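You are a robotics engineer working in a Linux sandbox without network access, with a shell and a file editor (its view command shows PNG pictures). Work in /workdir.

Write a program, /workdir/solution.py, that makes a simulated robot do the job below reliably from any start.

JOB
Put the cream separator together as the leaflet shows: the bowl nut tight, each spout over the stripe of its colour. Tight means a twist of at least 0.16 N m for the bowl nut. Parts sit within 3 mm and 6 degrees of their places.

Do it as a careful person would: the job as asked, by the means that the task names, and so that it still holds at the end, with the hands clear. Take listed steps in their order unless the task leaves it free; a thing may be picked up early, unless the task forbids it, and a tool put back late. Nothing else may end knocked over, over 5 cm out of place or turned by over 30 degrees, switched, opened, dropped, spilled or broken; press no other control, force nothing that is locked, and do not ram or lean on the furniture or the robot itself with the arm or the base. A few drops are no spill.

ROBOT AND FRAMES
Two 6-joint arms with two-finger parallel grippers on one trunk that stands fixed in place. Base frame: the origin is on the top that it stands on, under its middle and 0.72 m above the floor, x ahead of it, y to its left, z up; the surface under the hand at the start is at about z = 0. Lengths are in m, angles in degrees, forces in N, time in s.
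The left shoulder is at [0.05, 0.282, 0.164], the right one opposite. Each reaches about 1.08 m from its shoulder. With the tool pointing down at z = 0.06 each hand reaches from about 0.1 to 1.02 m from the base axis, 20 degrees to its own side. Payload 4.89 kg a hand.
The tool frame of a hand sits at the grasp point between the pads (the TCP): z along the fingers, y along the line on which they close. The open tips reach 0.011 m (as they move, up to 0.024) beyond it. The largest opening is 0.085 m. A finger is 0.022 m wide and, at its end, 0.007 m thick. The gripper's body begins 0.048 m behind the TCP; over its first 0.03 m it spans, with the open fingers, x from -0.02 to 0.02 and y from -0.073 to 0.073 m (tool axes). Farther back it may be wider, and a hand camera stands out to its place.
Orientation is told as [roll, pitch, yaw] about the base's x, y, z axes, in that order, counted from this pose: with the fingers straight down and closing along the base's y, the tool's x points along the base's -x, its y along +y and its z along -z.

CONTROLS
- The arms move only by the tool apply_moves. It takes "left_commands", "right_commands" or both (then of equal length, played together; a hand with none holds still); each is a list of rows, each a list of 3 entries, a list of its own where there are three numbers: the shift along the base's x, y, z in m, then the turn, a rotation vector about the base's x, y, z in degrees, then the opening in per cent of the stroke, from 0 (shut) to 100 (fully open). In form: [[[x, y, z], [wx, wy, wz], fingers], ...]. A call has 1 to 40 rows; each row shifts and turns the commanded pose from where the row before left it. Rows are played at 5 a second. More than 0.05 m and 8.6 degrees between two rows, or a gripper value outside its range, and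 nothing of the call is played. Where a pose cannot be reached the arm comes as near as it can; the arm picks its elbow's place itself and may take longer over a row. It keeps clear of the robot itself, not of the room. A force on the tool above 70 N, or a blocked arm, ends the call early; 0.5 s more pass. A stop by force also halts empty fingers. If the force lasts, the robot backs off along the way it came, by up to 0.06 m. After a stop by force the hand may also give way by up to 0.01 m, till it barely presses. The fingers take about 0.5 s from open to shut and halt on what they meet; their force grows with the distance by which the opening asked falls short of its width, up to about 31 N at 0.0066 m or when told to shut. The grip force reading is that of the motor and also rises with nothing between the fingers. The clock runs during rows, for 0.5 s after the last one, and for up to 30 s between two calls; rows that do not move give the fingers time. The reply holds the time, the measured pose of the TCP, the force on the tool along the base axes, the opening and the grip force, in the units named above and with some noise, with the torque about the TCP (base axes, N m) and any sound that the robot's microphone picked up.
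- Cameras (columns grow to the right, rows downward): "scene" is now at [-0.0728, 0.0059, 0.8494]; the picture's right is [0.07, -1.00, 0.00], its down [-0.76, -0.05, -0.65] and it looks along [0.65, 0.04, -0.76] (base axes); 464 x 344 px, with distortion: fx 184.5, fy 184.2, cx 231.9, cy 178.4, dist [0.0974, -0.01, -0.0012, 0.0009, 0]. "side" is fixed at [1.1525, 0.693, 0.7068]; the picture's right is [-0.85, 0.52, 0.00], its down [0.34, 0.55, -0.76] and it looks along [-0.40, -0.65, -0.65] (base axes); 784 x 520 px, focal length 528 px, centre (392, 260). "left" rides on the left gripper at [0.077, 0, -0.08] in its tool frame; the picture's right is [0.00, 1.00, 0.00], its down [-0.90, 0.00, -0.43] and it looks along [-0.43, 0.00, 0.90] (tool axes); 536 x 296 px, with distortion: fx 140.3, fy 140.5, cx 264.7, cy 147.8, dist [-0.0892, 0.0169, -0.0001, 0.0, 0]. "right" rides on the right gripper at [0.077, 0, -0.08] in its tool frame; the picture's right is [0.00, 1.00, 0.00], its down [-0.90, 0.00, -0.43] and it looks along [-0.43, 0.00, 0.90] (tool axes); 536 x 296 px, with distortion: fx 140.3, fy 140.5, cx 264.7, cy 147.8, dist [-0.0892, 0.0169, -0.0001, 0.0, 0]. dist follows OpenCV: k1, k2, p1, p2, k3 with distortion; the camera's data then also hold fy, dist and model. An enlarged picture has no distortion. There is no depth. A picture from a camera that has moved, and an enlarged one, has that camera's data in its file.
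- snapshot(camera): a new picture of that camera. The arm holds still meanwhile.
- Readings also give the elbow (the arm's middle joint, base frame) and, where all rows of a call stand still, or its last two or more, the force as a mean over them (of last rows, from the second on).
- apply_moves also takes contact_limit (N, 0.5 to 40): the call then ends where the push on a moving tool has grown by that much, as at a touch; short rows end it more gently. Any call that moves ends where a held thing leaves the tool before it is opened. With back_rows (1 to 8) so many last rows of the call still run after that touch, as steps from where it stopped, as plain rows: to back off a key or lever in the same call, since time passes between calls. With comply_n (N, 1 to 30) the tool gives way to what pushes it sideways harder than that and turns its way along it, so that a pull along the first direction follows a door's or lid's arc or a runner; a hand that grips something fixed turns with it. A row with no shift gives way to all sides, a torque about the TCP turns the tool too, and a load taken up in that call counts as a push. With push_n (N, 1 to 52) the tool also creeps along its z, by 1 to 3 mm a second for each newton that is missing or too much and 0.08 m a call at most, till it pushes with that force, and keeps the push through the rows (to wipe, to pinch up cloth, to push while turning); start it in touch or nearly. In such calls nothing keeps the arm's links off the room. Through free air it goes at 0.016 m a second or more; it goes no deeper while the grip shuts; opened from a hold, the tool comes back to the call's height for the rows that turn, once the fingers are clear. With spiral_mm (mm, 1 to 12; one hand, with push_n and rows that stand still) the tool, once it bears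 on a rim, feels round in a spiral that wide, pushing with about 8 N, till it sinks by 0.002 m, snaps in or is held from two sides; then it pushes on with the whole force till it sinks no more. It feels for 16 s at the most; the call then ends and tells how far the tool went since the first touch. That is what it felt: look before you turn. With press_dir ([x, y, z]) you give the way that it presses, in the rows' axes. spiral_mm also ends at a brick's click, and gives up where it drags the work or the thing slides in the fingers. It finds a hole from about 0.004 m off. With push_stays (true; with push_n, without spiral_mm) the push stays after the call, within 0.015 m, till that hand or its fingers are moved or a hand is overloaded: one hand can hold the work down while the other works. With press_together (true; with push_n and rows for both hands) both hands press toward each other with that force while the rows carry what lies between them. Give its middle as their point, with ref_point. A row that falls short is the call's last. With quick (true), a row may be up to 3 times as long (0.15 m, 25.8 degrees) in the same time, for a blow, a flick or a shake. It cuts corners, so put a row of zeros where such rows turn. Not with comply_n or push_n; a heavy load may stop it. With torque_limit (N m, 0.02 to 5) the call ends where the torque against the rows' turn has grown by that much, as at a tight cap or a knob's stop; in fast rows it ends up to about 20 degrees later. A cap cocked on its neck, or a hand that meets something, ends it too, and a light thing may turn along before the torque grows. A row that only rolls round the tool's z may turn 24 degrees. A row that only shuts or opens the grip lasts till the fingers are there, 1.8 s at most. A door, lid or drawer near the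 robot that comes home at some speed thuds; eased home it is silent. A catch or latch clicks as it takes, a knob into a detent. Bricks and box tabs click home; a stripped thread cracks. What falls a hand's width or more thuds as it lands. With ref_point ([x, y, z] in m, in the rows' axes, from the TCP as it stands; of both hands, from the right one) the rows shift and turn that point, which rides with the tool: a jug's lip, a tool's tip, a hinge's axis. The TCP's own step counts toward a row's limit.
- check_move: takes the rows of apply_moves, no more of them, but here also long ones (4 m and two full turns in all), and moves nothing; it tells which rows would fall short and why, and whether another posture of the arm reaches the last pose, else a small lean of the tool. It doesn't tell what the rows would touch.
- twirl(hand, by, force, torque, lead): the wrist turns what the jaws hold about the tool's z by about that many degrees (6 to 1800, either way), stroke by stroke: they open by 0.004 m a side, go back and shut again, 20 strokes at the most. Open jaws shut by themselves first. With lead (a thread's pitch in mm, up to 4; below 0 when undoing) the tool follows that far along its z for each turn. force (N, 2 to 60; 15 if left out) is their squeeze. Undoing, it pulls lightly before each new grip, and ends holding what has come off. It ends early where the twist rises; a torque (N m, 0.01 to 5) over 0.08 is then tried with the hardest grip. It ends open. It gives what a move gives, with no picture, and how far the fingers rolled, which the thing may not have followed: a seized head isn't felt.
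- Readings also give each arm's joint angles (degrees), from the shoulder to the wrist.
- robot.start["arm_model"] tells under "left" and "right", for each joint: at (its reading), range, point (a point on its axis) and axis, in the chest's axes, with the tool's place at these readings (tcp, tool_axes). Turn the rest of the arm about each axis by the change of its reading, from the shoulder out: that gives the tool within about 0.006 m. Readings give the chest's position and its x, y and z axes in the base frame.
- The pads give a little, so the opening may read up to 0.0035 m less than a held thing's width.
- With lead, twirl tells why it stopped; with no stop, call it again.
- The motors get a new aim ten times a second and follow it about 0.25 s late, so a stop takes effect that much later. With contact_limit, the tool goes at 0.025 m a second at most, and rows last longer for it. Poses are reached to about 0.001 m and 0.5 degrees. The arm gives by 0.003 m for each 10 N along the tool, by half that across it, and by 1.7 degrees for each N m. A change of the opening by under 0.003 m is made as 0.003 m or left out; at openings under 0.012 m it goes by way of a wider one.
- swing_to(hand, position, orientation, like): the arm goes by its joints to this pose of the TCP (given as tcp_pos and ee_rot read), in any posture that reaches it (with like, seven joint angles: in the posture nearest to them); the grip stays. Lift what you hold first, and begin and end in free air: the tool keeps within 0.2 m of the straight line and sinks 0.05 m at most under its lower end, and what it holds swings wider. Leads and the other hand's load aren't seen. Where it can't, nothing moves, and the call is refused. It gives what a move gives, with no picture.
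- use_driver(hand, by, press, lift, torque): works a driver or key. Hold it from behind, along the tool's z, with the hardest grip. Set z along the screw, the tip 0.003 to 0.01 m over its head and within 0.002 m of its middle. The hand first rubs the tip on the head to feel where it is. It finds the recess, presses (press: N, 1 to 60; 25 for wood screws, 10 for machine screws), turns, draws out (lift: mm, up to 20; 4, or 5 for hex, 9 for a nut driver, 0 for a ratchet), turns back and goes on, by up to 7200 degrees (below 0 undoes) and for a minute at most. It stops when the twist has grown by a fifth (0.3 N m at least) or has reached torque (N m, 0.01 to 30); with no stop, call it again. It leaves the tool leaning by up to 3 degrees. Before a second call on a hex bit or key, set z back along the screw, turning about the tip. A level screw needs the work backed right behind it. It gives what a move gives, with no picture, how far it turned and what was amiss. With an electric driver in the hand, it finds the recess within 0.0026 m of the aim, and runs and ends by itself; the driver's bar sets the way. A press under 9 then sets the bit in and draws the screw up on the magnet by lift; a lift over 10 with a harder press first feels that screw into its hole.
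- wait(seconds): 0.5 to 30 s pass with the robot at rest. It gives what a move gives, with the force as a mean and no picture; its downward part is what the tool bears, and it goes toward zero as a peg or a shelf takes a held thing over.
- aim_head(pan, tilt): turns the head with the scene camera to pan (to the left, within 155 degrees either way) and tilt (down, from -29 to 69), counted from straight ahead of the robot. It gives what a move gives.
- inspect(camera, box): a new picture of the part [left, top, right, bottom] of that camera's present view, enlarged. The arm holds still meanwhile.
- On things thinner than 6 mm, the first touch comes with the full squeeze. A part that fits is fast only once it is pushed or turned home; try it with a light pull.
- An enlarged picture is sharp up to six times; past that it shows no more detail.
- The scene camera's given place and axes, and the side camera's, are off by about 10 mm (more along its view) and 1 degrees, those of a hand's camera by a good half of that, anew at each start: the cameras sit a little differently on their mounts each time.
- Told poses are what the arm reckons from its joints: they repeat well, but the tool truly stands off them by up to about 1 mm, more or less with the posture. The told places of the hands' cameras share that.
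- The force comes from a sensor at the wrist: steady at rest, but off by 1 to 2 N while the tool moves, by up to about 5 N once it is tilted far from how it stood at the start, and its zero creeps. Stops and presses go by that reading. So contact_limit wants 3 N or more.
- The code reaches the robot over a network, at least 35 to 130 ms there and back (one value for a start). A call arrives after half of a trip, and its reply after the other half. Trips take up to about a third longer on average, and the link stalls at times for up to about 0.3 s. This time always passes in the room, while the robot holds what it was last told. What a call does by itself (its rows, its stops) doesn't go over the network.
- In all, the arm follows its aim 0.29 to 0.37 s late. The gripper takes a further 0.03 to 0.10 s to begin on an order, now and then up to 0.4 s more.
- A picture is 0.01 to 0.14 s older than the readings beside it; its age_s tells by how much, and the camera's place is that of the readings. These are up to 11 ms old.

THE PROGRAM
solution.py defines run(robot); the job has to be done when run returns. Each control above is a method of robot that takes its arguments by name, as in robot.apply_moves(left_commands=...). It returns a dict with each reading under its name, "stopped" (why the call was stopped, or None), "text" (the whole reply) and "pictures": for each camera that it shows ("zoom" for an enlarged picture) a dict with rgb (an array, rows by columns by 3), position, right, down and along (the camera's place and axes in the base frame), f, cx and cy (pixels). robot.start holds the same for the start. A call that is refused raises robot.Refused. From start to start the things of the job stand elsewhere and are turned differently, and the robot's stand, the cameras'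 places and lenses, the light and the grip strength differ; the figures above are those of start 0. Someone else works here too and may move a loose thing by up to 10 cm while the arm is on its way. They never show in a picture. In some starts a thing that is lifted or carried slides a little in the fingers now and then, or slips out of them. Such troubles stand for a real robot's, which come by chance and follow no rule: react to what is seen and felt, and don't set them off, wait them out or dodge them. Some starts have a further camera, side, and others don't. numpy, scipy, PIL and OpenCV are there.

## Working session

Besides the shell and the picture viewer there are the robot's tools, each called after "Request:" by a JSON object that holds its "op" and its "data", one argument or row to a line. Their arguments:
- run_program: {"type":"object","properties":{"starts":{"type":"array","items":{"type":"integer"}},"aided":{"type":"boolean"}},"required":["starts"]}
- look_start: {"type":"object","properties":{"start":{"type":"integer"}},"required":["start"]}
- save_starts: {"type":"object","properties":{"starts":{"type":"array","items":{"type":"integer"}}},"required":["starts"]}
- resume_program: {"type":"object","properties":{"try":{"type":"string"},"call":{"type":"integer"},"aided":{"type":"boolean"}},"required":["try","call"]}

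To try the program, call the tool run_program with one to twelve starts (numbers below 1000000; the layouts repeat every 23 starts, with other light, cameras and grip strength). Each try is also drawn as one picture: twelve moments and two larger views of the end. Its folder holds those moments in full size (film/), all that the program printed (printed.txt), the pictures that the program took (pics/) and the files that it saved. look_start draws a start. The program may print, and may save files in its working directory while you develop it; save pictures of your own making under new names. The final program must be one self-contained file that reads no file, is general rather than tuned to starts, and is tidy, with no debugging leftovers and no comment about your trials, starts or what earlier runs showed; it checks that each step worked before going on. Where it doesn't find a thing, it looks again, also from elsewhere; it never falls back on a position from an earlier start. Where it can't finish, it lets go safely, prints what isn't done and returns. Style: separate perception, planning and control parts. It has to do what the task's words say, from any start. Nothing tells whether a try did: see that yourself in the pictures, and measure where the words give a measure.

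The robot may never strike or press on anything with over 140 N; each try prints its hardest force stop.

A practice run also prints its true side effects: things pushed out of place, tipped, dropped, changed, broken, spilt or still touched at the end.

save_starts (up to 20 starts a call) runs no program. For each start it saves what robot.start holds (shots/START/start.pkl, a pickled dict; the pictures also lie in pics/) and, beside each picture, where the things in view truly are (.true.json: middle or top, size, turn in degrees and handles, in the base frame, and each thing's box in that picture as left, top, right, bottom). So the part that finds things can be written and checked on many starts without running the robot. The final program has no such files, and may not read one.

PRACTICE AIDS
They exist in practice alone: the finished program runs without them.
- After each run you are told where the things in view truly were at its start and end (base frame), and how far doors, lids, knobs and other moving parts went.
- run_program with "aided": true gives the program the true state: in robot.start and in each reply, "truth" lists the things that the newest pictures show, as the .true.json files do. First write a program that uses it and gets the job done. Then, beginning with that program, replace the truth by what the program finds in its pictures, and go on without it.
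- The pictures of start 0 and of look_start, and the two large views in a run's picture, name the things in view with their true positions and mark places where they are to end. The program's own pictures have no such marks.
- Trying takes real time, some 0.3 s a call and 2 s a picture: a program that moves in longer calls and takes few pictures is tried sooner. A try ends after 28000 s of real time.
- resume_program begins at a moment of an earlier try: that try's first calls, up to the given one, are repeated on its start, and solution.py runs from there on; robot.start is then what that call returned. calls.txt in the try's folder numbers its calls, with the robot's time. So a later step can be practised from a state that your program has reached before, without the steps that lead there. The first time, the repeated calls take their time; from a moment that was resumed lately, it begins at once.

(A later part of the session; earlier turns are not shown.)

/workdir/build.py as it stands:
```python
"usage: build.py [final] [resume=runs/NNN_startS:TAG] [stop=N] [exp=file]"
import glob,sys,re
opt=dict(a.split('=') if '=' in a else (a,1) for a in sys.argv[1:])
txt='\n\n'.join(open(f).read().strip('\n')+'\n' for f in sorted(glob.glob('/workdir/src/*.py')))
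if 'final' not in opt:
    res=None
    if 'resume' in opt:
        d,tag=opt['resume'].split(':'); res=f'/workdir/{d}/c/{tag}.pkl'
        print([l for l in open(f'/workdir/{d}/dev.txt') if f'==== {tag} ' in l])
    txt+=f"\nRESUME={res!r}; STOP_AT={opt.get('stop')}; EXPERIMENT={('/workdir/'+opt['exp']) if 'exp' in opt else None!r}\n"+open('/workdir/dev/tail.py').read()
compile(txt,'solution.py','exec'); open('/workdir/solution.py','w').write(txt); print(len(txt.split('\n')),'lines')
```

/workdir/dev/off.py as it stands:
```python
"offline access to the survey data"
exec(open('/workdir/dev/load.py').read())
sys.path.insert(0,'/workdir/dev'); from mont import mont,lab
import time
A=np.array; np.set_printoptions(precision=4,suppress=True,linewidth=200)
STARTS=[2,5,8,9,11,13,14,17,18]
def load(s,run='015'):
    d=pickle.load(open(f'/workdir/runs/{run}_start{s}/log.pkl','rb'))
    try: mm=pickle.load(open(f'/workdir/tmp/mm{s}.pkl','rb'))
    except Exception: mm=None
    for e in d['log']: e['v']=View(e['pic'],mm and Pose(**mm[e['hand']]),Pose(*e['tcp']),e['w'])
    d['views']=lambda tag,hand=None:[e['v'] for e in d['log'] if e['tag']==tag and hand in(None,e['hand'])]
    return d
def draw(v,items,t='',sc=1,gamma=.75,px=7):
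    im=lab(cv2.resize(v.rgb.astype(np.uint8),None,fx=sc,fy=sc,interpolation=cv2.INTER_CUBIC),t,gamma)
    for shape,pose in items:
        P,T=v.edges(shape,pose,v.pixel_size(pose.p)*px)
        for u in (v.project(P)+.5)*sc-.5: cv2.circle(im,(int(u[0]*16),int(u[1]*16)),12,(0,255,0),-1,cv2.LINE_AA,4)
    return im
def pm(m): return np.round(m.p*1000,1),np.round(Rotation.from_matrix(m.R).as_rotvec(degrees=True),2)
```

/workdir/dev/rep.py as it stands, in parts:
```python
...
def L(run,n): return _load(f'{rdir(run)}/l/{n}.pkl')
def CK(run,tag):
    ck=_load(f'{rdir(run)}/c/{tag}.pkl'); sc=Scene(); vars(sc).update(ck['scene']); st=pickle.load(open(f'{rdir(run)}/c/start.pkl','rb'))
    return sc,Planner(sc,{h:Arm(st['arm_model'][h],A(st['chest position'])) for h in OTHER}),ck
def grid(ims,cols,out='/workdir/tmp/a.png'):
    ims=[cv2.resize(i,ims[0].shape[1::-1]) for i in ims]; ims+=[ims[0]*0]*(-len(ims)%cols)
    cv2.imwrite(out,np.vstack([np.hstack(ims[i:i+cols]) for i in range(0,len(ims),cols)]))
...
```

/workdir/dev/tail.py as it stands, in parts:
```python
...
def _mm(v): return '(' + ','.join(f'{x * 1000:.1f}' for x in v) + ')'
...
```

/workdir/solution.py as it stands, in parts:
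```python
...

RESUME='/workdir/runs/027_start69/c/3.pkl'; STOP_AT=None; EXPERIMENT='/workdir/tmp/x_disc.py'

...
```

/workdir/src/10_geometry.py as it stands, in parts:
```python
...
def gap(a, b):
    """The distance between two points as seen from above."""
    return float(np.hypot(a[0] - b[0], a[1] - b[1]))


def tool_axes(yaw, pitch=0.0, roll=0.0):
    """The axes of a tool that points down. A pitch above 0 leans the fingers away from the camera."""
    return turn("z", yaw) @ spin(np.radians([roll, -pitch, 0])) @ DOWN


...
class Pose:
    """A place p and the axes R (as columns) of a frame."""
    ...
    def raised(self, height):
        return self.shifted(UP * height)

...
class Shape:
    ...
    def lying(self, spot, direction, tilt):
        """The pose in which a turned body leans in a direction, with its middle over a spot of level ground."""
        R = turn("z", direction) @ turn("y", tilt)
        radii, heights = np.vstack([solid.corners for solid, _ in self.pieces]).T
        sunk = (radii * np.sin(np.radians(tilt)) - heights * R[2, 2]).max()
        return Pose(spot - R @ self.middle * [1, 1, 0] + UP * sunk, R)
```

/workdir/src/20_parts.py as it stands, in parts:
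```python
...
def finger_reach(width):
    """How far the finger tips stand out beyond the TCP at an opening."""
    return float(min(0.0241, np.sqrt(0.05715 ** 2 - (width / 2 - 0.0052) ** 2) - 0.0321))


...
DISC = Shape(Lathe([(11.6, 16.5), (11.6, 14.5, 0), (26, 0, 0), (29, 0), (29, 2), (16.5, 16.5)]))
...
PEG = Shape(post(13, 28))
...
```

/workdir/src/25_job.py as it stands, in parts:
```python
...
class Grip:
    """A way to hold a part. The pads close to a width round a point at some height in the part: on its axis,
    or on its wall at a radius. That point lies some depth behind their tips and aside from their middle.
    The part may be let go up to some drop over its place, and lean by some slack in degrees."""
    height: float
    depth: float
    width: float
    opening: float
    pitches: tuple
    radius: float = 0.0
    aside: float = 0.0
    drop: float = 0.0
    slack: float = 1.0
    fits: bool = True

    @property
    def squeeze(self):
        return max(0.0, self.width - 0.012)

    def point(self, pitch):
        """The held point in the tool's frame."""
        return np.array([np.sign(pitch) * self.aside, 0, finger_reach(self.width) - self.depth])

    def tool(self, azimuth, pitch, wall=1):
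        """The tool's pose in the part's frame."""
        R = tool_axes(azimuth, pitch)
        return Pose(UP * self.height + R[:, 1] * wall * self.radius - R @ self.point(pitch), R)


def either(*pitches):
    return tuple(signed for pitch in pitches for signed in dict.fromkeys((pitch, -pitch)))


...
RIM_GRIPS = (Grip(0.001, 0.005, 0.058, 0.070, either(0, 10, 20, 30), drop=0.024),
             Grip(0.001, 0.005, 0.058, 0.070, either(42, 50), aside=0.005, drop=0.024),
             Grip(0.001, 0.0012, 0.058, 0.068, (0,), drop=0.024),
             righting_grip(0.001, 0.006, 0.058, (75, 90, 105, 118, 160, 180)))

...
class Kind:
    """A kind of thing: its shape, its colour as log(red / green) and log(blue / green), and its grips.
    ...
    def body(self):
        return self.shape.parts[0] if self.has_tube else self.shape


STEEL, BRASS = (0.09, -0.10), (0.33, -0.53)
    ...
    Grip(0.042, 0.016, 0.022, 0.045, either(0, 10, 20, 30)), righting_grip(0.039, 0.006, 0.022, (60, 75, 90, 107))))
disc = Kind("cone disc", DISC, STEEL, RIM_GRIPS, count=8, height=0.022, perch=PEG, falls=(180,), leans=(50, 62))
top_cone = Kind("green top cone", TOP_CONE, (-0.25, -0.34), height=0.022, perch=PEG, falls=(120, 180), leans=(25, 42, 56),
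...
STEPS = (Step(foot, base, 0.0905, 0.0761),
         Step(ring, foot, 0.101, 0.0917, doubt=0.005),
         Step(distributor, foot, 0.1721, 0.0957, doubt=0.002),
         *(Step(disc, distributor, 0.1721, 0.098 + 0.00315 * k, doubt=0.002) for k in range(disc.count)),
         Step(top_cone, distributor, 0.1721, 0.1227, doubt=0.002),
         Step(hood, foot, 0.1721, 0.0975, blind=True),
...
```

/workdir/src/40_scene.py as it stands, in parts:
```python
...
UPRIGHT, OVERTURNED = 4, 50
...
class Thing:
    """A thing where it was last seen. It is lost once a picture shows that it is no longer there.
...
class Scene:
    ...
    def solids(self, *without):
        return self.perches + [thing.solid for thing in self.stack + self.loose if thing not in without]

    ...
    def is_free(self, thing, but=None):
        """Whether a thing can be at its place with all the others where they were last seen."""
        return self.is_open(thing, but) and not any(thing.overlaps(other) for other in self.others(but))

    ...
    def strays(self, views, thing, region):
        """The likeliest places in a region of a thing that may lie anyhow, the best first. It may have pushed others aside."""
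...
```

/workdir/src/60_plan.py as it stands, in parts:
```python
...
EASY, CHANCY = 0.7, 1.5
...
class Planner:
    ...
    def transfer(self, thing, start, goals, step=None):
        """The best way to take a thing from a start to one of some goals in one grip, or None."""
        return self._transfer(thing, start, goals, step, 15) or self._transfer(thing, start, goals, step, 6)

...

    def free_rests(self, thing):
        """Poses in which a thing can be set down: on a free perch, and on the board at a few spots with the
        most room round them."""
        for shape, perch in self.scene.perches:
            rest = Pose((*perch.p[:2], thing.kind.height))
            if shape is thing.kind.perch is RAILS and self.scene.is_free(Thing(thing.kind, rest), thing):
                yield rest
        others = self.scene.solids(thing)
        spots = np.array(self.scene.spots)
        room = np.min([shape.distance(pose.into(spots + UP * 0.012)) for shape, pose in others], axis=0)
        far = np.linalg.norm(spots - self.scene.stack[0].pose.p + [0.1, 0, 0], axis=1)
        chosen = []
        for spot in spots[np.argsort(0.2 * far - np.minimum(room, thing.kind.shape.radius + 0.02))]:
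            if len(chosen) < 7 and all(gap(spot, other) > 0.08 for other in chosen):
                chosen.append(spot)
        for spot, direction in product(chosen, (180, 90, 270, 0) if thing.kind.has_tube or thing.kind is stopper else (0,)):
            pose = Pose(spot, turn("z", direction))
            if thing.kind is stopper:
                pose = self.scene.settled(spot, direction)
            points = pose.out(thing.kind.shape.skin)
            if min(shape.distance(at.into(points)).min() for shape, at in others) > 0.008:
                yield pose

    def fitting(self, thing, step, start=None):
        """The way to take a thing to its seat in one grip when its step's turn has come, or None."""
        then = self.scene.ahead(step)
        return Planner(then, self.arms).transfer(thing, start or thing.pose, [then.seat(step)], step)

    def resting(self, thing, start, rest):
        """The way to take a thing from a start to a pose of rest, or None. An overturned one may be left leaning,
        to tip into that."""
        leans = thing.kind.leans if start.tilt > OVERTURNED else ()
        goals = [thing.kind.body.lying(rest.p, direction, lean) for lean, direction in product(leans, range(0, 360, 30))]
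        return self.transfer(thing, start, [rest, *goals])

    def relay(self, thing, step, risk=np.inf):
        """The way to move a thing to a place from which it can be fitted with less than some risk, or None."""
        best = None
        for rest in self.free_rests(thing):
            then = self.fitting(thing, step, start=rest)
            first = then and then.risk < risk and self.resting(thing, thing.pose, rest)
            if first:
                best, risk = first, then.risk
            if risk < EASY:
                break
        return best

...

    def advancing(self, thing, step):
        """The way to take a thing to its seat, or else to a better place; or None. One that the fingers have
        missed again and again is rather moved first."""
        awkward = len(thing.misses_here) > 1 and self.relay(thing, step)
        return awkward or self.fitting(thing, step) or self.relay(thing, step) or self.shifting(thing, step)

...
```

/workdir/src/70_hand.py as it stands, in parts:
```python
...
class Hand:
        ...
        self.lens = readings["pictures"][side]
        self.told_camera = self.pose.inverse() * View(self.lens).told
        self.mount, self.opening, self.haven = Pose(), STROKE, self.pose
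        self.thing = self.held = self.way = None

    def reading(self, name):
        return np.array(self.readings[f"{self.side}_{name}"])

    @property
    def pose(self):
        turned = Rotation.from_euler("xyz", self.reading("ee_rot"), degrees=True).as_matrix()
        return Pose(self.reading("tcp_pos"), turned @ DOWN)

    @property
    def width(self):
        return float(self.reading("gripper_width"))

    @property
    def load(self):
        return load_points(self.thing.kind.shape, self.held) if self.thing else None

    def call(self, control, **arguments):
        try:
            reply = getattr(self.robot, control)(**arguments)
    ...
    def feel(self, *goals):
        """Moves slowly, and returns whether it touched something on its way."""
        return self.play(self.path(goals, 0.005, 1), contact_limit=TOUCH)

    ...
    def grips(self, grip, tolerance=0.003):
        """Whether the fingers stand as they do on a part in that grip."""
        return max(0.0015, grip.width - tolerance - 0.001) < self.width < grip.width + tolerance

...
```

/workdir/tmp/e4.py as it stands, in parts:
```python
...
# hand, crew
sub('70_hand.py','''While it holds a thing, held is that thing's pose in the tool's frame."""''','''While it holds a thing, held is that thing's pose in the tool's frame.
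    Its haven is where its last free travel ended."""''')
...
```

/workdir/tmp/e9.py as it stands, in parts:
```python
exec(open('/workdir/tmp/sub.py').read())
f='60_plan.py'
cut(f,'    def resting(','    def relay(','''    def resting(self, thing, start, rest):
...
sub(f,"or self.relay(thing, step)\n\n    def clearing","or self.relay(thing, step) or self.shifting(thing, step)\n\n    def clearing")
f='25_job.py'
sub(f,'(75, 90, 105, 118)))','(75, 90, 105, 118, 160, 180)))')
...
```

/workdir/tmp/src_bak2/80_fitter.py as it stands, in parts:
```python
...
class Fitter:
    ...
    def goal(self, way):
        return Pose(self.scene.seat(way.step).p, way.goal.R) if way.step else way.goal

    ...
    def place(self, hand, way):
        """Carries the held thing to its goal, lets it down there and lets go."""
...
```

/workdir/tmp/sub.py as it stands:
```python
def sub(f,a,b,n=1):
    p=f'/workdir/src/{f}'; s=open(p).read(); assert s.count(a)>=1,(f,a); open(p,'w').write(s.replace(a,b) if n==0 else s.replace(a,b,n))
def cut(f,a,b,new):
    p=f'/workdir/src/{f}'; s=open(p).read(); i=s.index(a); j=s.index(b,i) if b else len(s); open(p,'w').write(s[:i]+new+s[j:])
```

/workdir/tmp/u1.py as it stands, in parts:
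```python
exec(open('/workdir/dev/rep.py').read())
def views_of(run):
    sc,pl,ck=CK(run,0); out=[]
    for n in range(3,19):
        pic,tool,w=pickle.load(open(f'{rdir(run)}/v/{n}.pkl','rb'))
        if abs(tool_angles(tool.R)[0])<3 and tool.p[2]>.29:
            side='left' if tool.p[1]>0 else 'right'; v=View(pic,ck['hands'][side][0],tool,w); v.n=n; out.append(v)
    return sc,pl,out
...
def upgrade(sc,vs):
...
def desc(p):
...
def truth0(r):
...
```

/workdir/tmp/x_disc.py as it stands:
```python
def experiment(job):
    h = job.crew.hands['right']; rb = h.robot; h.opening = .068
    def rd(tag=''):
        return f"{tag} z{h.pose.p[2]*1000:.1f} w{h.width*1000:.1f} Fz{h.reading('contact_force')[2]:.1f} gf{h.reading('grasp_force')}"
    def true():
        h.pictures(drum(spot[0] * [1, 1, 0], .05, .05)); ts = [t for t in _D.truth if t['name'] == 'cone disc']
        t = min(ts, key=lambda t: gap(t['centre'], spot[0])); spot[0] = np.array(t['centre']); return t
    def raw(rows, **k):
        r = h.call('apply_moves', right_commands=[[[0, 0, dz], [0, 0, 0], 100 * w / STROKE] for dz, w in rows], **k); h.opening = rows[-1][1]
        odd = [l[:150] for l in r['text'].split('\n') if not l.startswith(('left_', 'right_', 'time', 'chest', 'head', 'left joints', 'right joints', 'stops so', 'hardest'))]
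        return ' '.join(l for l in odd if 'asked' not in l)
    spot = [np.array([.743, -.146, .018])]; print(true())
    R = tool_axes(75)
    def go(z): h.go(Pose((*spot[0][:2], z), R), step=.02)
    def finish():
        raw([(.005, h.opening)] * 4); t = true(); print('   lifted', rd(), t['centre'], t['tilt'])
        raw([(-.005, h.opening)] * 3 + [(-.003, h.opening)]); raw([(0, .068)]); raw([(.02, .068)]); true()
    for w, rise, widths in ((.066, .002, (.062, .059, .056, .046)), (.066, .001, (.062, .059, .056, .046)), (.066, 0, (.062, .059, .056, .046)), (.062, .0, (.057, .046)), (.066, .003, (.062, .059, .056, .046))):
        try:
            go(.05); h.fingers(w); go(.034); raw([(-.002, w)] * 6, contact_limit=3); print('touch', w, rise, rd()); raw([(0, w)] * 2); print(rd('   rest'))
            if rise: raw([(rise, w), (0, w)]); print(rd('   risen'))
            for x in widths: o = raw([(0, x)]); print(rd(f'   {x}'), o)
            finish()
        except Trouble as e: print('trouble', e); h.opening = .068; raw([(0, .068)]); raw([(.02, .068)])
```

Request:
{"op": "resume_program", "data": {
  "try": "027_start69",
  "call": 162,
  "aided": true
}}

```text
start 69: the program ran to its end; ended at 455 s after 77 calls; force stops 0; side effects: none; picture: runs/028_start69/film.png
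truly, at the start (base frame, m): bowl foot middle [0.664, -0.132, 0.058], turned -93.0 degrees; brass distributor middle [0.822, -0.125, 0.039], turned -15.0 degrees; cone disc middle [0.921, -0.386, 0.03], turned 90.0 degrees; cone disc middle [0.921, -0.296, 0.03], turned 90.0 degrees; rubber ring middle [0.656, -0.386, 0.025], turned 90.0 degrees; cone disc middle [0.921, -0.206, 0.03], turned 90.0 degrees; cone disc middle [0.836, -0.386, 0.03], turned 90.0 degrees; cone disc middle [0.836, -0.296, 0.03], turned 90.0 degrees; bowl hood middle [0.656, -0.271, 0.042], turned 90.0 degrees; cone disc middle [0.836, -0.206, 0.03], turned 90.0 degrees; cone disc middle [0.751, -0.386, 0.03], turned 90.0 degrees; cone disc middle [0.751, -0.296, 0.03], turned 90.0 degrees; milk tank middle [0.681, 0.34, 0.05], turned 68.0 degrees; green top cone middle [0.751, -0.206, 0.036], turned 90.0 degrees; blue milk spout middle [0.76, 0.139, 0.053], turned 0.0 degrees; tap stopper middle [0.571, 0.088, 0.015], turned 72.0 degrees
truly, at the end (base frame, m): bowl foot middle [0.722, -0.01, 0.134], turned -94.0 degrees; brass distributor middle [0.722, -0.01, 0.135], turned -9.0 degrees; cone disc middle [0.921, -0.385, 0.03], turned 90.0 degrees; cone disc middle [0.921, -0.295, 0.03], turned 90.0 degrees; rubber ring middle [0.721, -0.01, 0.105], turned 101.0 degrees; cone disc middle [0.921, -0.205, 0.03], turned 90.0 degrees; cone disc middle [0.836, -0.385, 0.03], turned 90.0 degrees; cone disc middle [0.836, -0.295, 0.03], turned 90.0 degrees; bowl hood middle [0.656, -0.27, 0.042], turned 90.0 degrees; cone disc middle [0.744, -0.145, 0.018], turned -30.0 degrees; cone disc middle [0.751, -0.385, 0.03], turned 90.0 degrees; cone disc middle [0.751, -0.295, 0.03], turned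 90.0 degrees; milk tank middle [0.681, 0.34, 0.05], turned 68.0 degrees; green top cone middle [0.751, -0.207, 0.036], turned 90.0 degrees; blue milk spout middle [0.761, 0.14, 0.053], turned 0.0 degrees; tap stopper middle [0.571, 0.088, 0.015], turned 72.0 degrees
{'name': 'cone disc', 'centre': [0.743, -0.146, 0.018], 'size': [0.058, 0.058, 0.016], 'yaw': -42.0, 'tilt': 0, 'foot_top_z': [0.01, 0.026]}
touch 0.066 0.002  z27.3 w65.2 Fz1.2 gf0.1
   rest z27.4 w64.7 Fz0.6 gf0.0
   risen z29.2 w64.7 Fz-0.1 gf0.1
   0.062 z29.1 w61.9 Fz0.0 gf0.1 
   0.059 z29.1 w59.1 Fz0.1 gf0.0 
   0.056 z31.8 w53.5 Fz6.2 gf5.1 
   0.046 z36.5 w47.6 Fz13.5 gf16.4 
   lifted  z46.5 w45.9 Fz0.1 gf0.1 [0.744, -0.146, 0.018] 0
touch 0.066 0.001  z26.9 w64.7 Fz1.1 gf0.1
   rest z26.9 w64.7 Fz0.5 gf0.2
   risen z28.1 w64.7 Fz0.3 gf0.2
   0.062 z28.1 w61.9 Fz0.5 gf0.0 
   0.059 z28.6 w58.8 Fz1.6 gf0.5 
   0.056 z30.4 w55.7 Fz4.7 gf5.1 
   0.046 z35.0 w49.3 Fz14.2 gf17.3 
   lifted  z44.8 w45.6 Fz-0.1 gf0.1 [0.744, -0.146, 0.018] 0
touch 0.066 0  z27.1 w65.2 Fz1.2 gf0.0
   rest z27.1 w65.2 Fz0.9 gf0.0
   0.062 z27.9 w61.9 Fz2.6 gf0.1 
   0.059 z28.4 w58.8 Fz3.4 gf0.6 
   0.056 z30.0 w55.7 Fz5.6 gf4.9 
   0.046 z34.8 w49.3 Fz14.8 gf19.3 
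   lifted  z45.1 w45.9 Fz0.1 gf0.0 [0.745, -0.146, 0.018] 0
touch 0.062 0.0  z27.8 w62.4 Fz1.2 gf0.1
   rest z27.9 w62.4 Fz0.9 gf0.1
   0.057 z29.1 w57.7 Fz2.6 gf0.3 
   0.046 z34.1 w49.6 Fz12.1 gf17.5 
   lifted  z47.4 w46.5 Fz-1.0 gf0.0 [0.746, -0.146, 0.018] 0
touch 0.066 0.003  z27.2 w64.7 Fz1.2 gf0.4
   rest z27.3 w64.7 Fz0.9 gf0.2
   risen z30.3 w64.7 Fz-0.2 gf0.2
   0.062 z30.2 w61.9 Fz0.0 gf0.0 
   0.059 z30.2 w58.8 Fz-0.4 gf0.1 
   0.056 z30.2 w56.0 Fz-0.1 gf0.1 
   0.046 z40.0 w42.0 Fz17.8 gf18.3 
   lifted  z49.2 w45.9 Fz-0.6 gf0.1 [0.745, -0.146, 0.018] 0
```

```bash
cd /workdir && python3 - <<'E'
s=open('/workdir/tmp/x_disc.py').read()
s=s[:s.index("    R = tool_axes(75)")]+'''
    def corner(yaw, pitch, d, w, r=0):
        R = tool_axes(yaw, pitch); p = np.array([np.sign(pitch) * .011, 0, finger_reach(w)])
        return Pose(np.array([*spot[0][:2], .0262 - d]) + R[:, 1] * r - R @ p, R)
    def lift(opening):
        raw([(.005, h.opening)] * 6); t = true(); print('   lifted', rd(), t['centre'], t['tilt'])
        up = t['centre'][2] > .035
        if up:
            raw([(.03, h.opening), (-.03, h.opening)] * 3); t = true(); print('   shaken', rd(), t['centre'], t['tilt'])
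        raw([(-.005, h.opening)] * 5, contact_limit=4); raw([(0, opening)]); raw([(.01, opening)] * 3); t = true(); print('   left', t['centre'], t['tilt'])
    yaw = 0
    h.go(Pose((.743, -.146, .16), tool_axes(yaw, -45)))
    for kind, pitch, d in (('in', -45, .005), ('in', -45, .0035), ('wall', -45, .003), ('wall', -45, .005), ('in', -30, .003), ('in', -45, .0065)):
        try:
            print(kind, pitch, d)
            op = 0.0 if kind == 'in' else .014
            tool = corner(yaw, pitch, d, .005, 0 if kind == 'in' else .0148)
            h.go(tool.raised(.03), step=.02); raw([(0, op)]); print('   touched', h.feel(tool), rd(), _mm(h.pose.p - tool.p))
            o = raw([(0, .016 if kind == 'in' else 0)]); print(rd('   gripped'), o, _mm(h.pose.p - tool.p))
            lift(op)
        except Trouble as e: print('trouble', e); raw([(.02, h.opening)])
'''
open('/workdir/tmp/x_disc2.py','w').write(s)
E
python3 build.py resume=runs/027_start69:3 exp=tmp/x_disc2.py
```

```text
[' 137  300.9 ==== 3 fitting the cone disc\n']
2407 lines
```

Request:
{"op": "resume_program", "data": {
  "try": "027_start69",
  "call": 162,
  "aided": true
}}

```text
start 69: the program ran to its end; ended at 368 s after 4 calls; force stops 0; side effects: none; picture: runs/029_start69/film.png
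truly, at the start (base frame, m): bowl foot middle [0.664, -0.132, 0.058], turned -93.0 degrees; brass distributor middle [0.822, -0.125, 0.039], turned -15.0 degrees; cone disc middle [0.921, -0.386, 0.03], turned 90.0 degrees; cone disc middle [0.921, -0.296, 0.03], turned 90.0 degrees; rubber ring middle [0.656, -0.386, 0.025], turned 90.0 degrees; cone disc middle [0.921, -0.206, 0.03], turned 90.0 degrees; cone disc middle [0.836, -0.386, 0.03], turned 90.0 degrees; cone disc middle [0.836, -0.296, 0.03], turned 90.0 degrees; bowl hood middle [0.656, -0.271, 0.042], turned 90.0 degrees; cone disc middle [0.836, -0.206, 0.03], turned 90.0 degrees; cone disc middle [0.751, -0.386, 0.03], turned 90.0 degrees; cone disc middle [0.751, -0.296, 0.03], turned 90.0 degrees; milk tank middle [0.681, 0.34, 0.05], turned 68.0 degrees; green top cone middle [0.751, -0.206, 0.036], turned 90.0 degrees; blue milk spout middle [0.76, 0.139, 0.053], turned 0.0 degrees; tap stopper middle [0.571, 0.088, 0.015], turned 72.0 degrees
truly, at the end (base frame, m): bowl foot middle [0.721, -0.01, 0.134], turned -94.0 degrees; brass distributor middle [0.722, -0.01, 0.135], turned -9.0 degrees; cone disc middle [0.921, -0.385, 0.03], turned 90.0 degrees; cone disc middle [0.921, -0.295, 0.03], turned 90.0 degrees; rubber ring middle [0.721, -0.01, 0.105], turned 101.0 degrees; cone disc middle [0.921, -0.205, 0.03], turned 90.0 degrees; cone disc middle [0.836, -0.385, 0.03], turned 90.0 degrees; cone disc middle [0.836, -0.295, 0.03], turned 90.0 degrees; bowl hood middle [0.656, -0.27, 0.042], turned 90.0 degrees; cone disc middle [0.743, -0.146, 0.018], turned -42.0 degrees; cone disc middle [0.751, -0.385, 0.03], turned 90.0 degrees; cone disc middle [0.751, -0.295, 0.03], turned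 90.0 degrees; milk tank middle [0.681, 0.34, 0.05], turned 68.0 degrees; green top cone middle [0.751, -0.207, 0.036], turned 90.0 degrees; blue milk spout middle [0.761, 0.14, 0.053], turned 0.0 degrees; tap stopper middle [0.571, 0.088, 0.015], turned 72.0 degrees
{'name': 'cone disc', 'centre': [0.743, -0.146, 0.018], 'size': [0.058, 0.058, 0.016], 'yaw': -42.0, 'tilt': 0, 'foot_top_z': [0.01, 0.026]}
LEANT 139 ['the right upper arm leant on something, up to 39 N']
LEANT 140 ['the right upper arm leant on something, up to 42 N']
Giving up: the right arm brushed against something
Not done: the cone disc is not fitted; the green top cone is not fitted; the bowl hood is not fitted; the bowl nut is not fitted; the blue spout is not fitted; the yellow spout is not fitted; the float chamber is not fitted; the float is not fitted; the milk tank is not fitted; the stopper is not fitted; the nut is not tight.
dev: 141 calls, 368 s, cpu 0
```

```bash
cd /workdir && sed -i 's/    yaw = 0/    yaw = -90/; s/h.go(Pose((.743, -.146, .16), tool_axes(yaw, -45)))/h.go(Pose((.743, -.146, .2), tool_axes(0, 0)), Pose((.743, -.146, .2), tool_axes(yaw, 0)), Pose((.743, -.16, .14), tool_axes(yaw, -45)))/' tmp/x_disc2.py && python3 build.py resume=runs/027_start69:3 exp=tmp/x_disc2.py
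```

```text
[' 137  300.9 ==== 3 fitting the cone disc\n']
2407 lines
```

Request:
{"op": "resume_program", "data": {
  "try": "027_start69",
  "call": 162,
  "aided": true
}}

```text
start 69: the program ran to its end; ended at 444 s after 70 calls; force stops 0; side effects: none; picture: runs/030_start69/film.png
truly, at the start (base frame, m): bowl foot middle [0.664, -0.132, 0.058], turned -93.0 degrees; brass distributor middle [0.822, -0.125, 0.039], turned -15.0 degrees; cone disc middle [0.921, -0.386, 0.03], turned 90.0 degrees; cone disc middle [0.921, -0.296, 0.03], turned 90.0 degrees; rubber ring middle [0.656, -0.386, 0.025], turned 90.0 degrees; cone disc middle [0.921, -0.206, 0.03], turned 90.0 degrees; cone disc middle [0.836, -0.386, 0.03], turned 90.0 degrees; cone disc middle [0.836, -0.296, 0.03], turned 90.0 degrees; bowl hood middle [0.656, -0.271, 0.042], turned 90.0 degrees; cone disc middle [0.836, -0.206, 0.03], turned 90.0 degrees; cone disc middle [0.751, -0.386, 0.03], turned 90.0 degrees; cone disc middle [0.751, -0.296, 0.03], turned 90.0 degrees; milk tank middle [0.681, 0.34, 0.05], turned 68.0 degrees; green top cone middle [0.751, -0.206, 0.036], turned 90.0 degrees; blue milk spout middle [0.76, 0.139, 0.053], turned 0.0 degrees; tap stopper middle [0.571, 0.088, 0.015], turned 72.0 degrees
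truly, at the end (base frame, m): bowl foot middle [0.721, -0.01, 0.134], turned -94.0 degrees; brass distributor middle [0.722, -0.01, 0.135], turned -9.0 degrees; cone disc middle [0.921, -0.385, 0.03], turned 90.0 degrees; cone disc middle [0.921, -0.295, 0.03], turned 90.0 degrees; rubber ring middle [0.721, -0.01, 0.105], turned 101.0 degrees; cone disc middle [0.921, -0.205, 0.03], turned 90.0 degrees; cone disc middle [0.836, -0.385, 0.03], turned 90.0 degrees; cone disc middle [0.836, -0.295, 0.03], turned 90.0 degrees; bowl hood middle [0.656, -0.27, 0.042], turned 90.0 degrees; cone disc middle [0.75, -0.151, 0.018], turned -33.0 degrees; cone disc middle [0.751, -0.385, 0.03], turned 90.0 degrees; cone disc middle [0.751, -0.295, 0.03], turned 90.0 degrees; milk tank middle [0.681, 0.34, 0.05], turned 68.0 degrees; green top cone middle [0.751, -0.209, 0.037], turned 85.0 degrees; blue milk spout middle [0.761, 0.14, 0.053], turned 0.0 degrees; tap stopper middle [0.571, 0.088, 0.015], turned 72.0 degrees
{'name': 'cone disc', 'centre': [0.743, -0.146, 0.018], 'size': [0.058, 0.058, 0.016], 'yaw': -42.0, 'tilt': 0, 'foot_top_z': [0.01, 0.026]}
in -45 0.005
   touched False  z46.8 w0.0 Fz1.0 gf27.6 (0.2,0.1,0.8)
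   gripped z47.0 w16.0 Fz1.4 gf0.0  (0.2,0.1,1.0)
   lifted  z76.6 w16.0 Fz0.1 gf0.1 [0.744, -0.146, 0.048] 0
   shaken  z76.8 w16.0 Fz0.6 gf0.0 [0.743, -0.147, 0.048] 0
   left [0.743, -0.147, 0.018] 0
in -45 0.0035
   touched False  z47.5 w0.0 Fz0.6 gf27.4 (0.1,0.1,-0.0)
   gripped z47.6 w16.0 Fz1.0 gf0.0  (0.1,0.1,0.1)
   lifted  z77.1 w16.0 Fz0.1 gf0.1 [0.744, -0.147, 0.048] 0
   shaken  z77.4 w16.0 Fz1.1 gf0.0 [0.744, -0.147, 0.048] 0
   left [0.744, -0.148, 0.018] 0
wall -45 0.003
   touched False  z48.9 w14.0 Fz1.0 gf0.1 (-0.3,-0.1,0.9)
   gripped z49.8 w0.0 Fz3.1 gf26.3  (-0.2,-0.4,1.8)
   lifted  z62.3 w0.0 Fz0.1 gf29.1 [0.745, -0.148, 0.018] 0
   left [0.745, -0.148, 0.018] 0
wall -45 0.005
   touched False  z45.7 w14.0 Fz0.8 gf0.1 (-0.1,-0.4,-0.3)
   gripped z49.5 w0.0 Fz9.1 gf26.0  (0.1,-1.0,3.5)
   lifted  z63.0 w0.0 Fz0.6 gf28.6 [0.746, -0.15, 0.018] 0
   left [0.747, -0.15, 0.018] 0
in -30 0.003
   touched False  z49.4 w0.0 Fz0.4 gf28.5 (0.3,-0.3,-0.2)
   gripped z49.5 w16.0 Fz0.7 gf0.1  (0.2,-0.4,-0.1)
   lifted  z79.8 w16.0 Fz0.1 gf0.0 [0.748, -0.151, 0.048] 1
   shaken  z79.7 w16.0 Fz-0.1 gf0.1 [0.748, -0.151, 0.048] 1
   left [0.748, -0.151, 0.018] 0
in -45 0.0065
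   touched False  z45.1 w0.0 Fz0.6 gf29.0 (0.2,-0.2,0.6)
   gripped z45.4 w16.8 Fz1.7 gf0.1  (0.0,-0.2,0.9)
   lifted  z75.1 w16.0 Fz0.3 gf0.0 [0.749, -0.151, 0.047] 5
   shaken  z75.0 w16.0 Fz0.6 gf0.1 [0.75, -0.151, 0.047] 5
   left [0.75, -0.151, 0.018] 0
```

```bash
cd /workdir && cat > tmp/t21.py <<'E'
exec(open('/workdir/dev/rep.py').read())
_,views,sc,th,reg=L('027_start48',150)
print(len(views),th.pose.p,[ (t.kind.name,np.round(t.pose.p,3)) for t in sc.loose if gap(t.pose.p,th.pose.p)<.16])
_,views2,*_=L('027_start48',149)
ims=[draw(v,[(s,p) for s,p in sc.perches if s is PEG][:5],'',1.5) for v in (views2[0],views2[1],views[0],views[1])]
grid(ims,2)
E
python3 tmp/t21.py
```

```text
5 [ 0.7957 -0.1672  0.0267] [('cone disc', array([ 0.796, -0.167,  0.027])), ('green top cone', array([ 0.751, -0.304,  0.022])), ('bowl nut', array([ 0.825, -0.225,  0.01 ]))]
```

View /workdir/tmp/a.png

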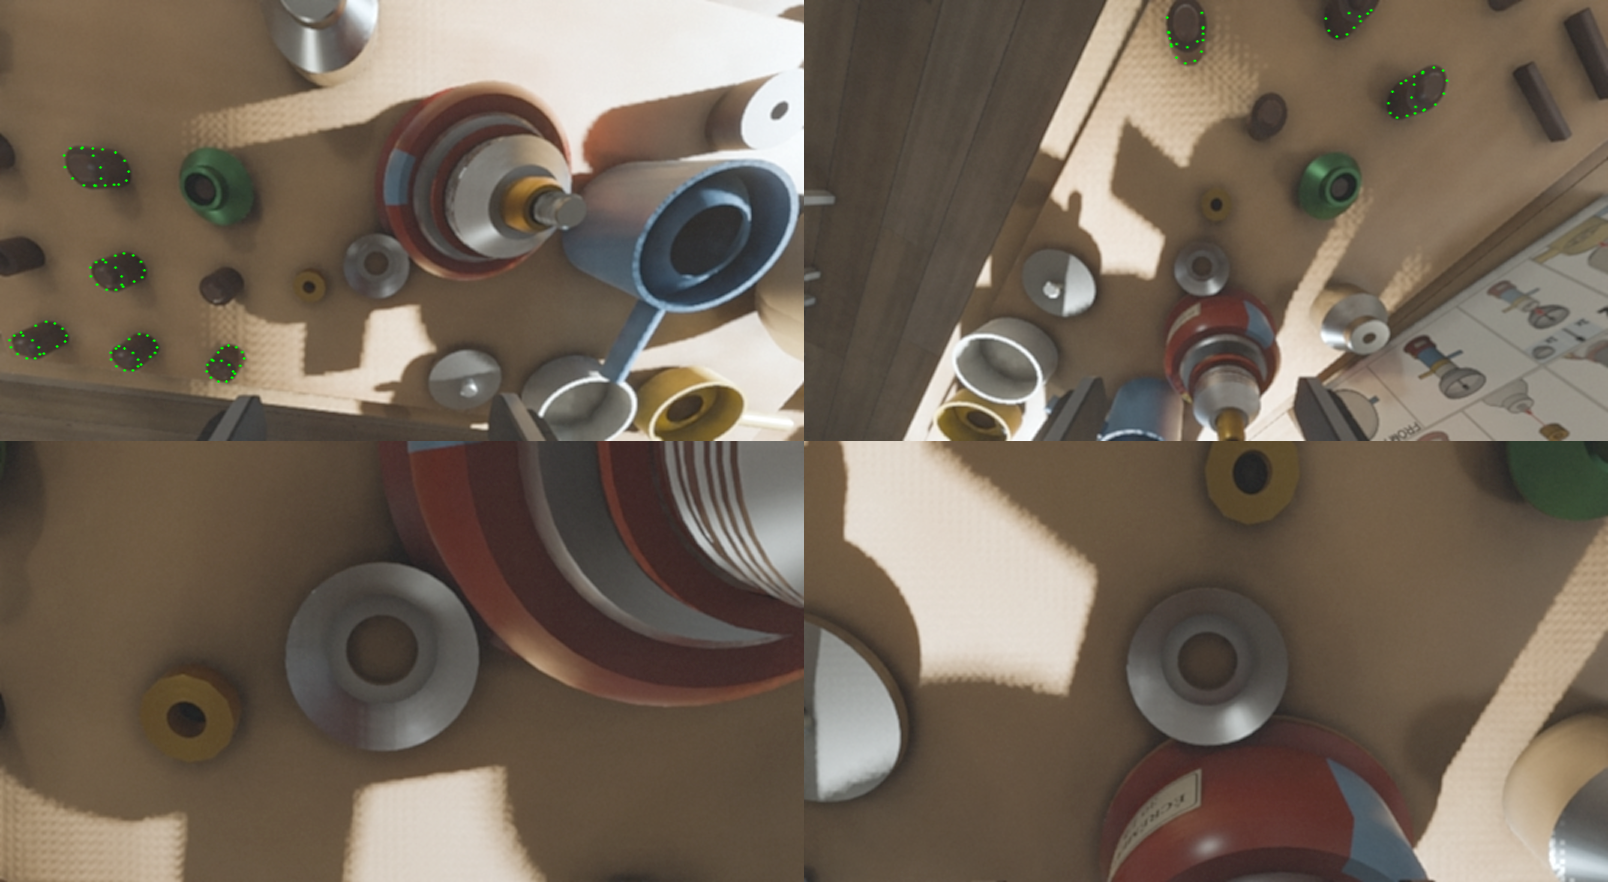

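```bash
cd /workdir && python3 - <<'E'
exec(open('/workdir/tmp/sub.py').read())
sub('25_job.py','''    The part may be let go up to some drop over its place, and lean by some slack in degrees."""''','''    The part may be let go up to some drop over its place, and lean by some slack in degrees.
    A grip that is wider than its opening spreads the fingers in a hole."""''')
sub('25_job.py','''    @property
    def squeeze(self):
        return max(0.0, self.width - 0.012)
''','''    @property
    def spreads(self):
        return self.width > self.opening

    @property
    def squeeze(self):
        return 0.016 if self.spreads else max(0.0, self.width - 0.012)
''')
sub('25_job.py','''             Grip(0.001, 0.0012, 0.058, 0.068, (0,), drop=0.024),
''','')
sub('25_job.py','''disc = Kind("cone disc", DISC, STEEL, RIM_GRIPS, count=8, height=0.022, perch=PEG, falls=(180,), leans=(50, 62))''',
'''disc = Kind("cone disc", DISC, STEEL, count=8, height=0.022, perch=PEG, falls=(180,), leans=(50, 62),
            grips=(*RIM_GRIPS, Grip(0.0123, 0, 0.006, 0, either(45, 32), aside=0.011, drop=0.012, fits=False)))''')
sub('70_hand.py','''        """Whether the fingers stand as they do on a part in that grip."""
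        return max(''','''        """Whether the fingers stand as they do on a part in that grip. Spread ones give, and tell nothing."""
        return grip.spreads or max(''')
cut('60_plan.py','    def free_rests(self, thing):','        others = self.scene.solids(thing)','''    def free_perches(self, thing):
        """The poses of a thing on the free perches of its kind, the nearest first."""
        rests = [Pose((*perch.p[:2], thing.kind.height)) for shape, perch in self.scene.perches if shape is thing.kind.perch]
        rests = [rest for rest in rests if self.scene.is_free(Thing(thing.kind, rest), thing)]
        return sorted(rests, key=lambda rest: gap(rest.p, self.scene.stack[0].pose.p))

    def free_rests(self, thing):
        """Poses in which a thing can be set down: on a free perch unless it is overturned, and on the board
        at a few spots with the most room round them."""
        yield from self.free_perches(thing)[:4 * (thing.pose.tilt < OVERTURNED)]
''')
cut('60_plan.py','    def relay(self','    def advancing','''    def risk_from(self, thing, step, rest):
        """The risk of taking a thing on from a pose of rest: to its seat, or else by way of a perch."""
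        way = self.fitting(thing, step, rest)
        perched = not way and thing.kind is disc and rest.p[2] < disc.height and self.transfer(thing, rest, self.free_perches(thing))
        return way.risk if way else perched.risk + 2 * CHANCY if perched else np.inf

    def relay(self, thing, step, risk=np.inf):
        """The way to move a thing to a place from which it can be fitted with less than some risk, or None."""
        best = None
        for rest in self.free_rests(thing):
            then = self.risk_from(thing, step, rest)
            first = then < risk and self.resting(thing, thing.pose, rest)
            if first:
                best, risk = first, then
            if risk < EASY:
                break
        return best

    def shifting(self, thing, step):
        """The way to take an overturned thing as it lies to a place where it can be righted, or None."""
        if thing.pose.tilt < OVERTURNED or not thing.kind.leans:
            return None
        tilt = min(thing.kind.falls, key=lambda tilt: abs(tilt - thing.pose.tilt))
        for rest in (rest for rest in self.free_rests(thing) if self.risk_from(thing, step, rest) < np.inf):
            for direction in (180, 270, 90)[:1 if tilt == 180 else 3]:
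                there = thing.kind.body.lying(rest.p, direction, tilt)
                way = self.resting(thing, there, rest) and self.transfer(thing, thing.pose, [there])
                if way:
                    return way
        return None

''')
E
cat > tmp/t22.py <<'E'
exec(open('/workdir/tmp/u1.py').read())
def case(run,n):
    _,views,sc,th,reg=L(run,n); _,pl,_=CK(run,0); pl.scene=sc
    f=sc.strays(views,th,reg)[0]; th.pose=f.pose; th.lost=False; th.misses=[]
    for t in sc.loose: t.lost=False
    return sc,pl,th,STEPS[len(sc.stack)-1]
def tm(f,*a):
    t=time.process_time(); r=f(*a); return r,round(time.process_time()-t,1)
if sys.argv[0].endswith('t22.py'):
  for run,n in [('027_start69',59),('027_start77',50),('027_start74',130),('027_start48',150),('027_start76',130)][int(sys.argv[1])::2]:
    sc,pl,th,st=case(run,n); w,t=tm(pl.advancing,th,st); print(run,th.pose.p,round(th.pose.tilt),desc(w),w and (w.goal.p,round(w.goal.tilt),w.place.drop),t,flush=True)
    if not w:
        for rest in pl.free_rests(th):
            there=DISC.lying(rest.p,180,180)
            print('  ',rest.p,pl.risk_from(th,st,rest),desc(pl.resting(th,there,rest)),desc(pl.transfer(th,th.pose,[there])),flush=True)
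E
(timeout 500 python3 tmp/t22.py 0 > tmp/o0.txt 2>&1 & timeout 500 python3 tmp/t22.py 1 > tmp/o1.txt 2>&1; wait); cat tmp/o0.txt tmp/o1.txt
```

```text
027_start69 [ 0.7419 -0.1464  0.01  ] 0 r y15>15 p32 c0.0,0.5 (array([ 0.8343, -0.2055,  0.022 ]), 0, np.float64(0.006)) 12.6
027_start74 [0.6168 0.0534 0.01  ] 0 r y90>60 p45 c0.1,0.5 (array([ 0.8367, -0.2558,  0.022 ]), 0, np.float64(0.006)) 8.3
027_start76 [ 0.8011 -0.1751  0.0254] 179 NONE None 353.3
   [0.6317 0.029  0.01  ] 3.1964689144761977 NONE l y-16>-15 p20 c0.0,0.0
   [ 0.6317 -0.151   0.01  ] 3.0582516190131988 NONE r y-76>-75 p-21 c0.0,0.0
   [ 0.7217 -0.181   0.01  ] 3.050848933789097 NONE r y-45>-45 p-20 c0.0,0.0
027_start77 [ 0.8262 -0.1425  0.01  ] 0 r y-75>-90 p-45 c0.0,0.5 (array([ 0.8356, -0.2557,  0.022 ]), 0, np.float64(0.006)) 11.3
027_start48 [ 0.7957 -0.1673  0.0267] 179 NONE None 183.1
   [ 0.6324 -0.0195  0.01  ] 3.2973754469909653 NONE r y-64>-84 p-21 c0.0,1.3
   [ 0.7224 -0.2295  0.01  ] 3.000634533069584 NONE r y-37>-45 p-20 c0.0,0.0
   [ 0.6324 -0.3195  0.01  ] 3.0000119268973475 NONE r y-37>-30 p-20 c0.0,0.0
   [ 0.8124 -0.0195  0.01  ] 5.644050822515146 NONE NONE
   [ 0.8424 -0.1395  0.01  ] 3.2643613523861874 NONE r y-37>-60 p-20 c0.0,0.0
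```

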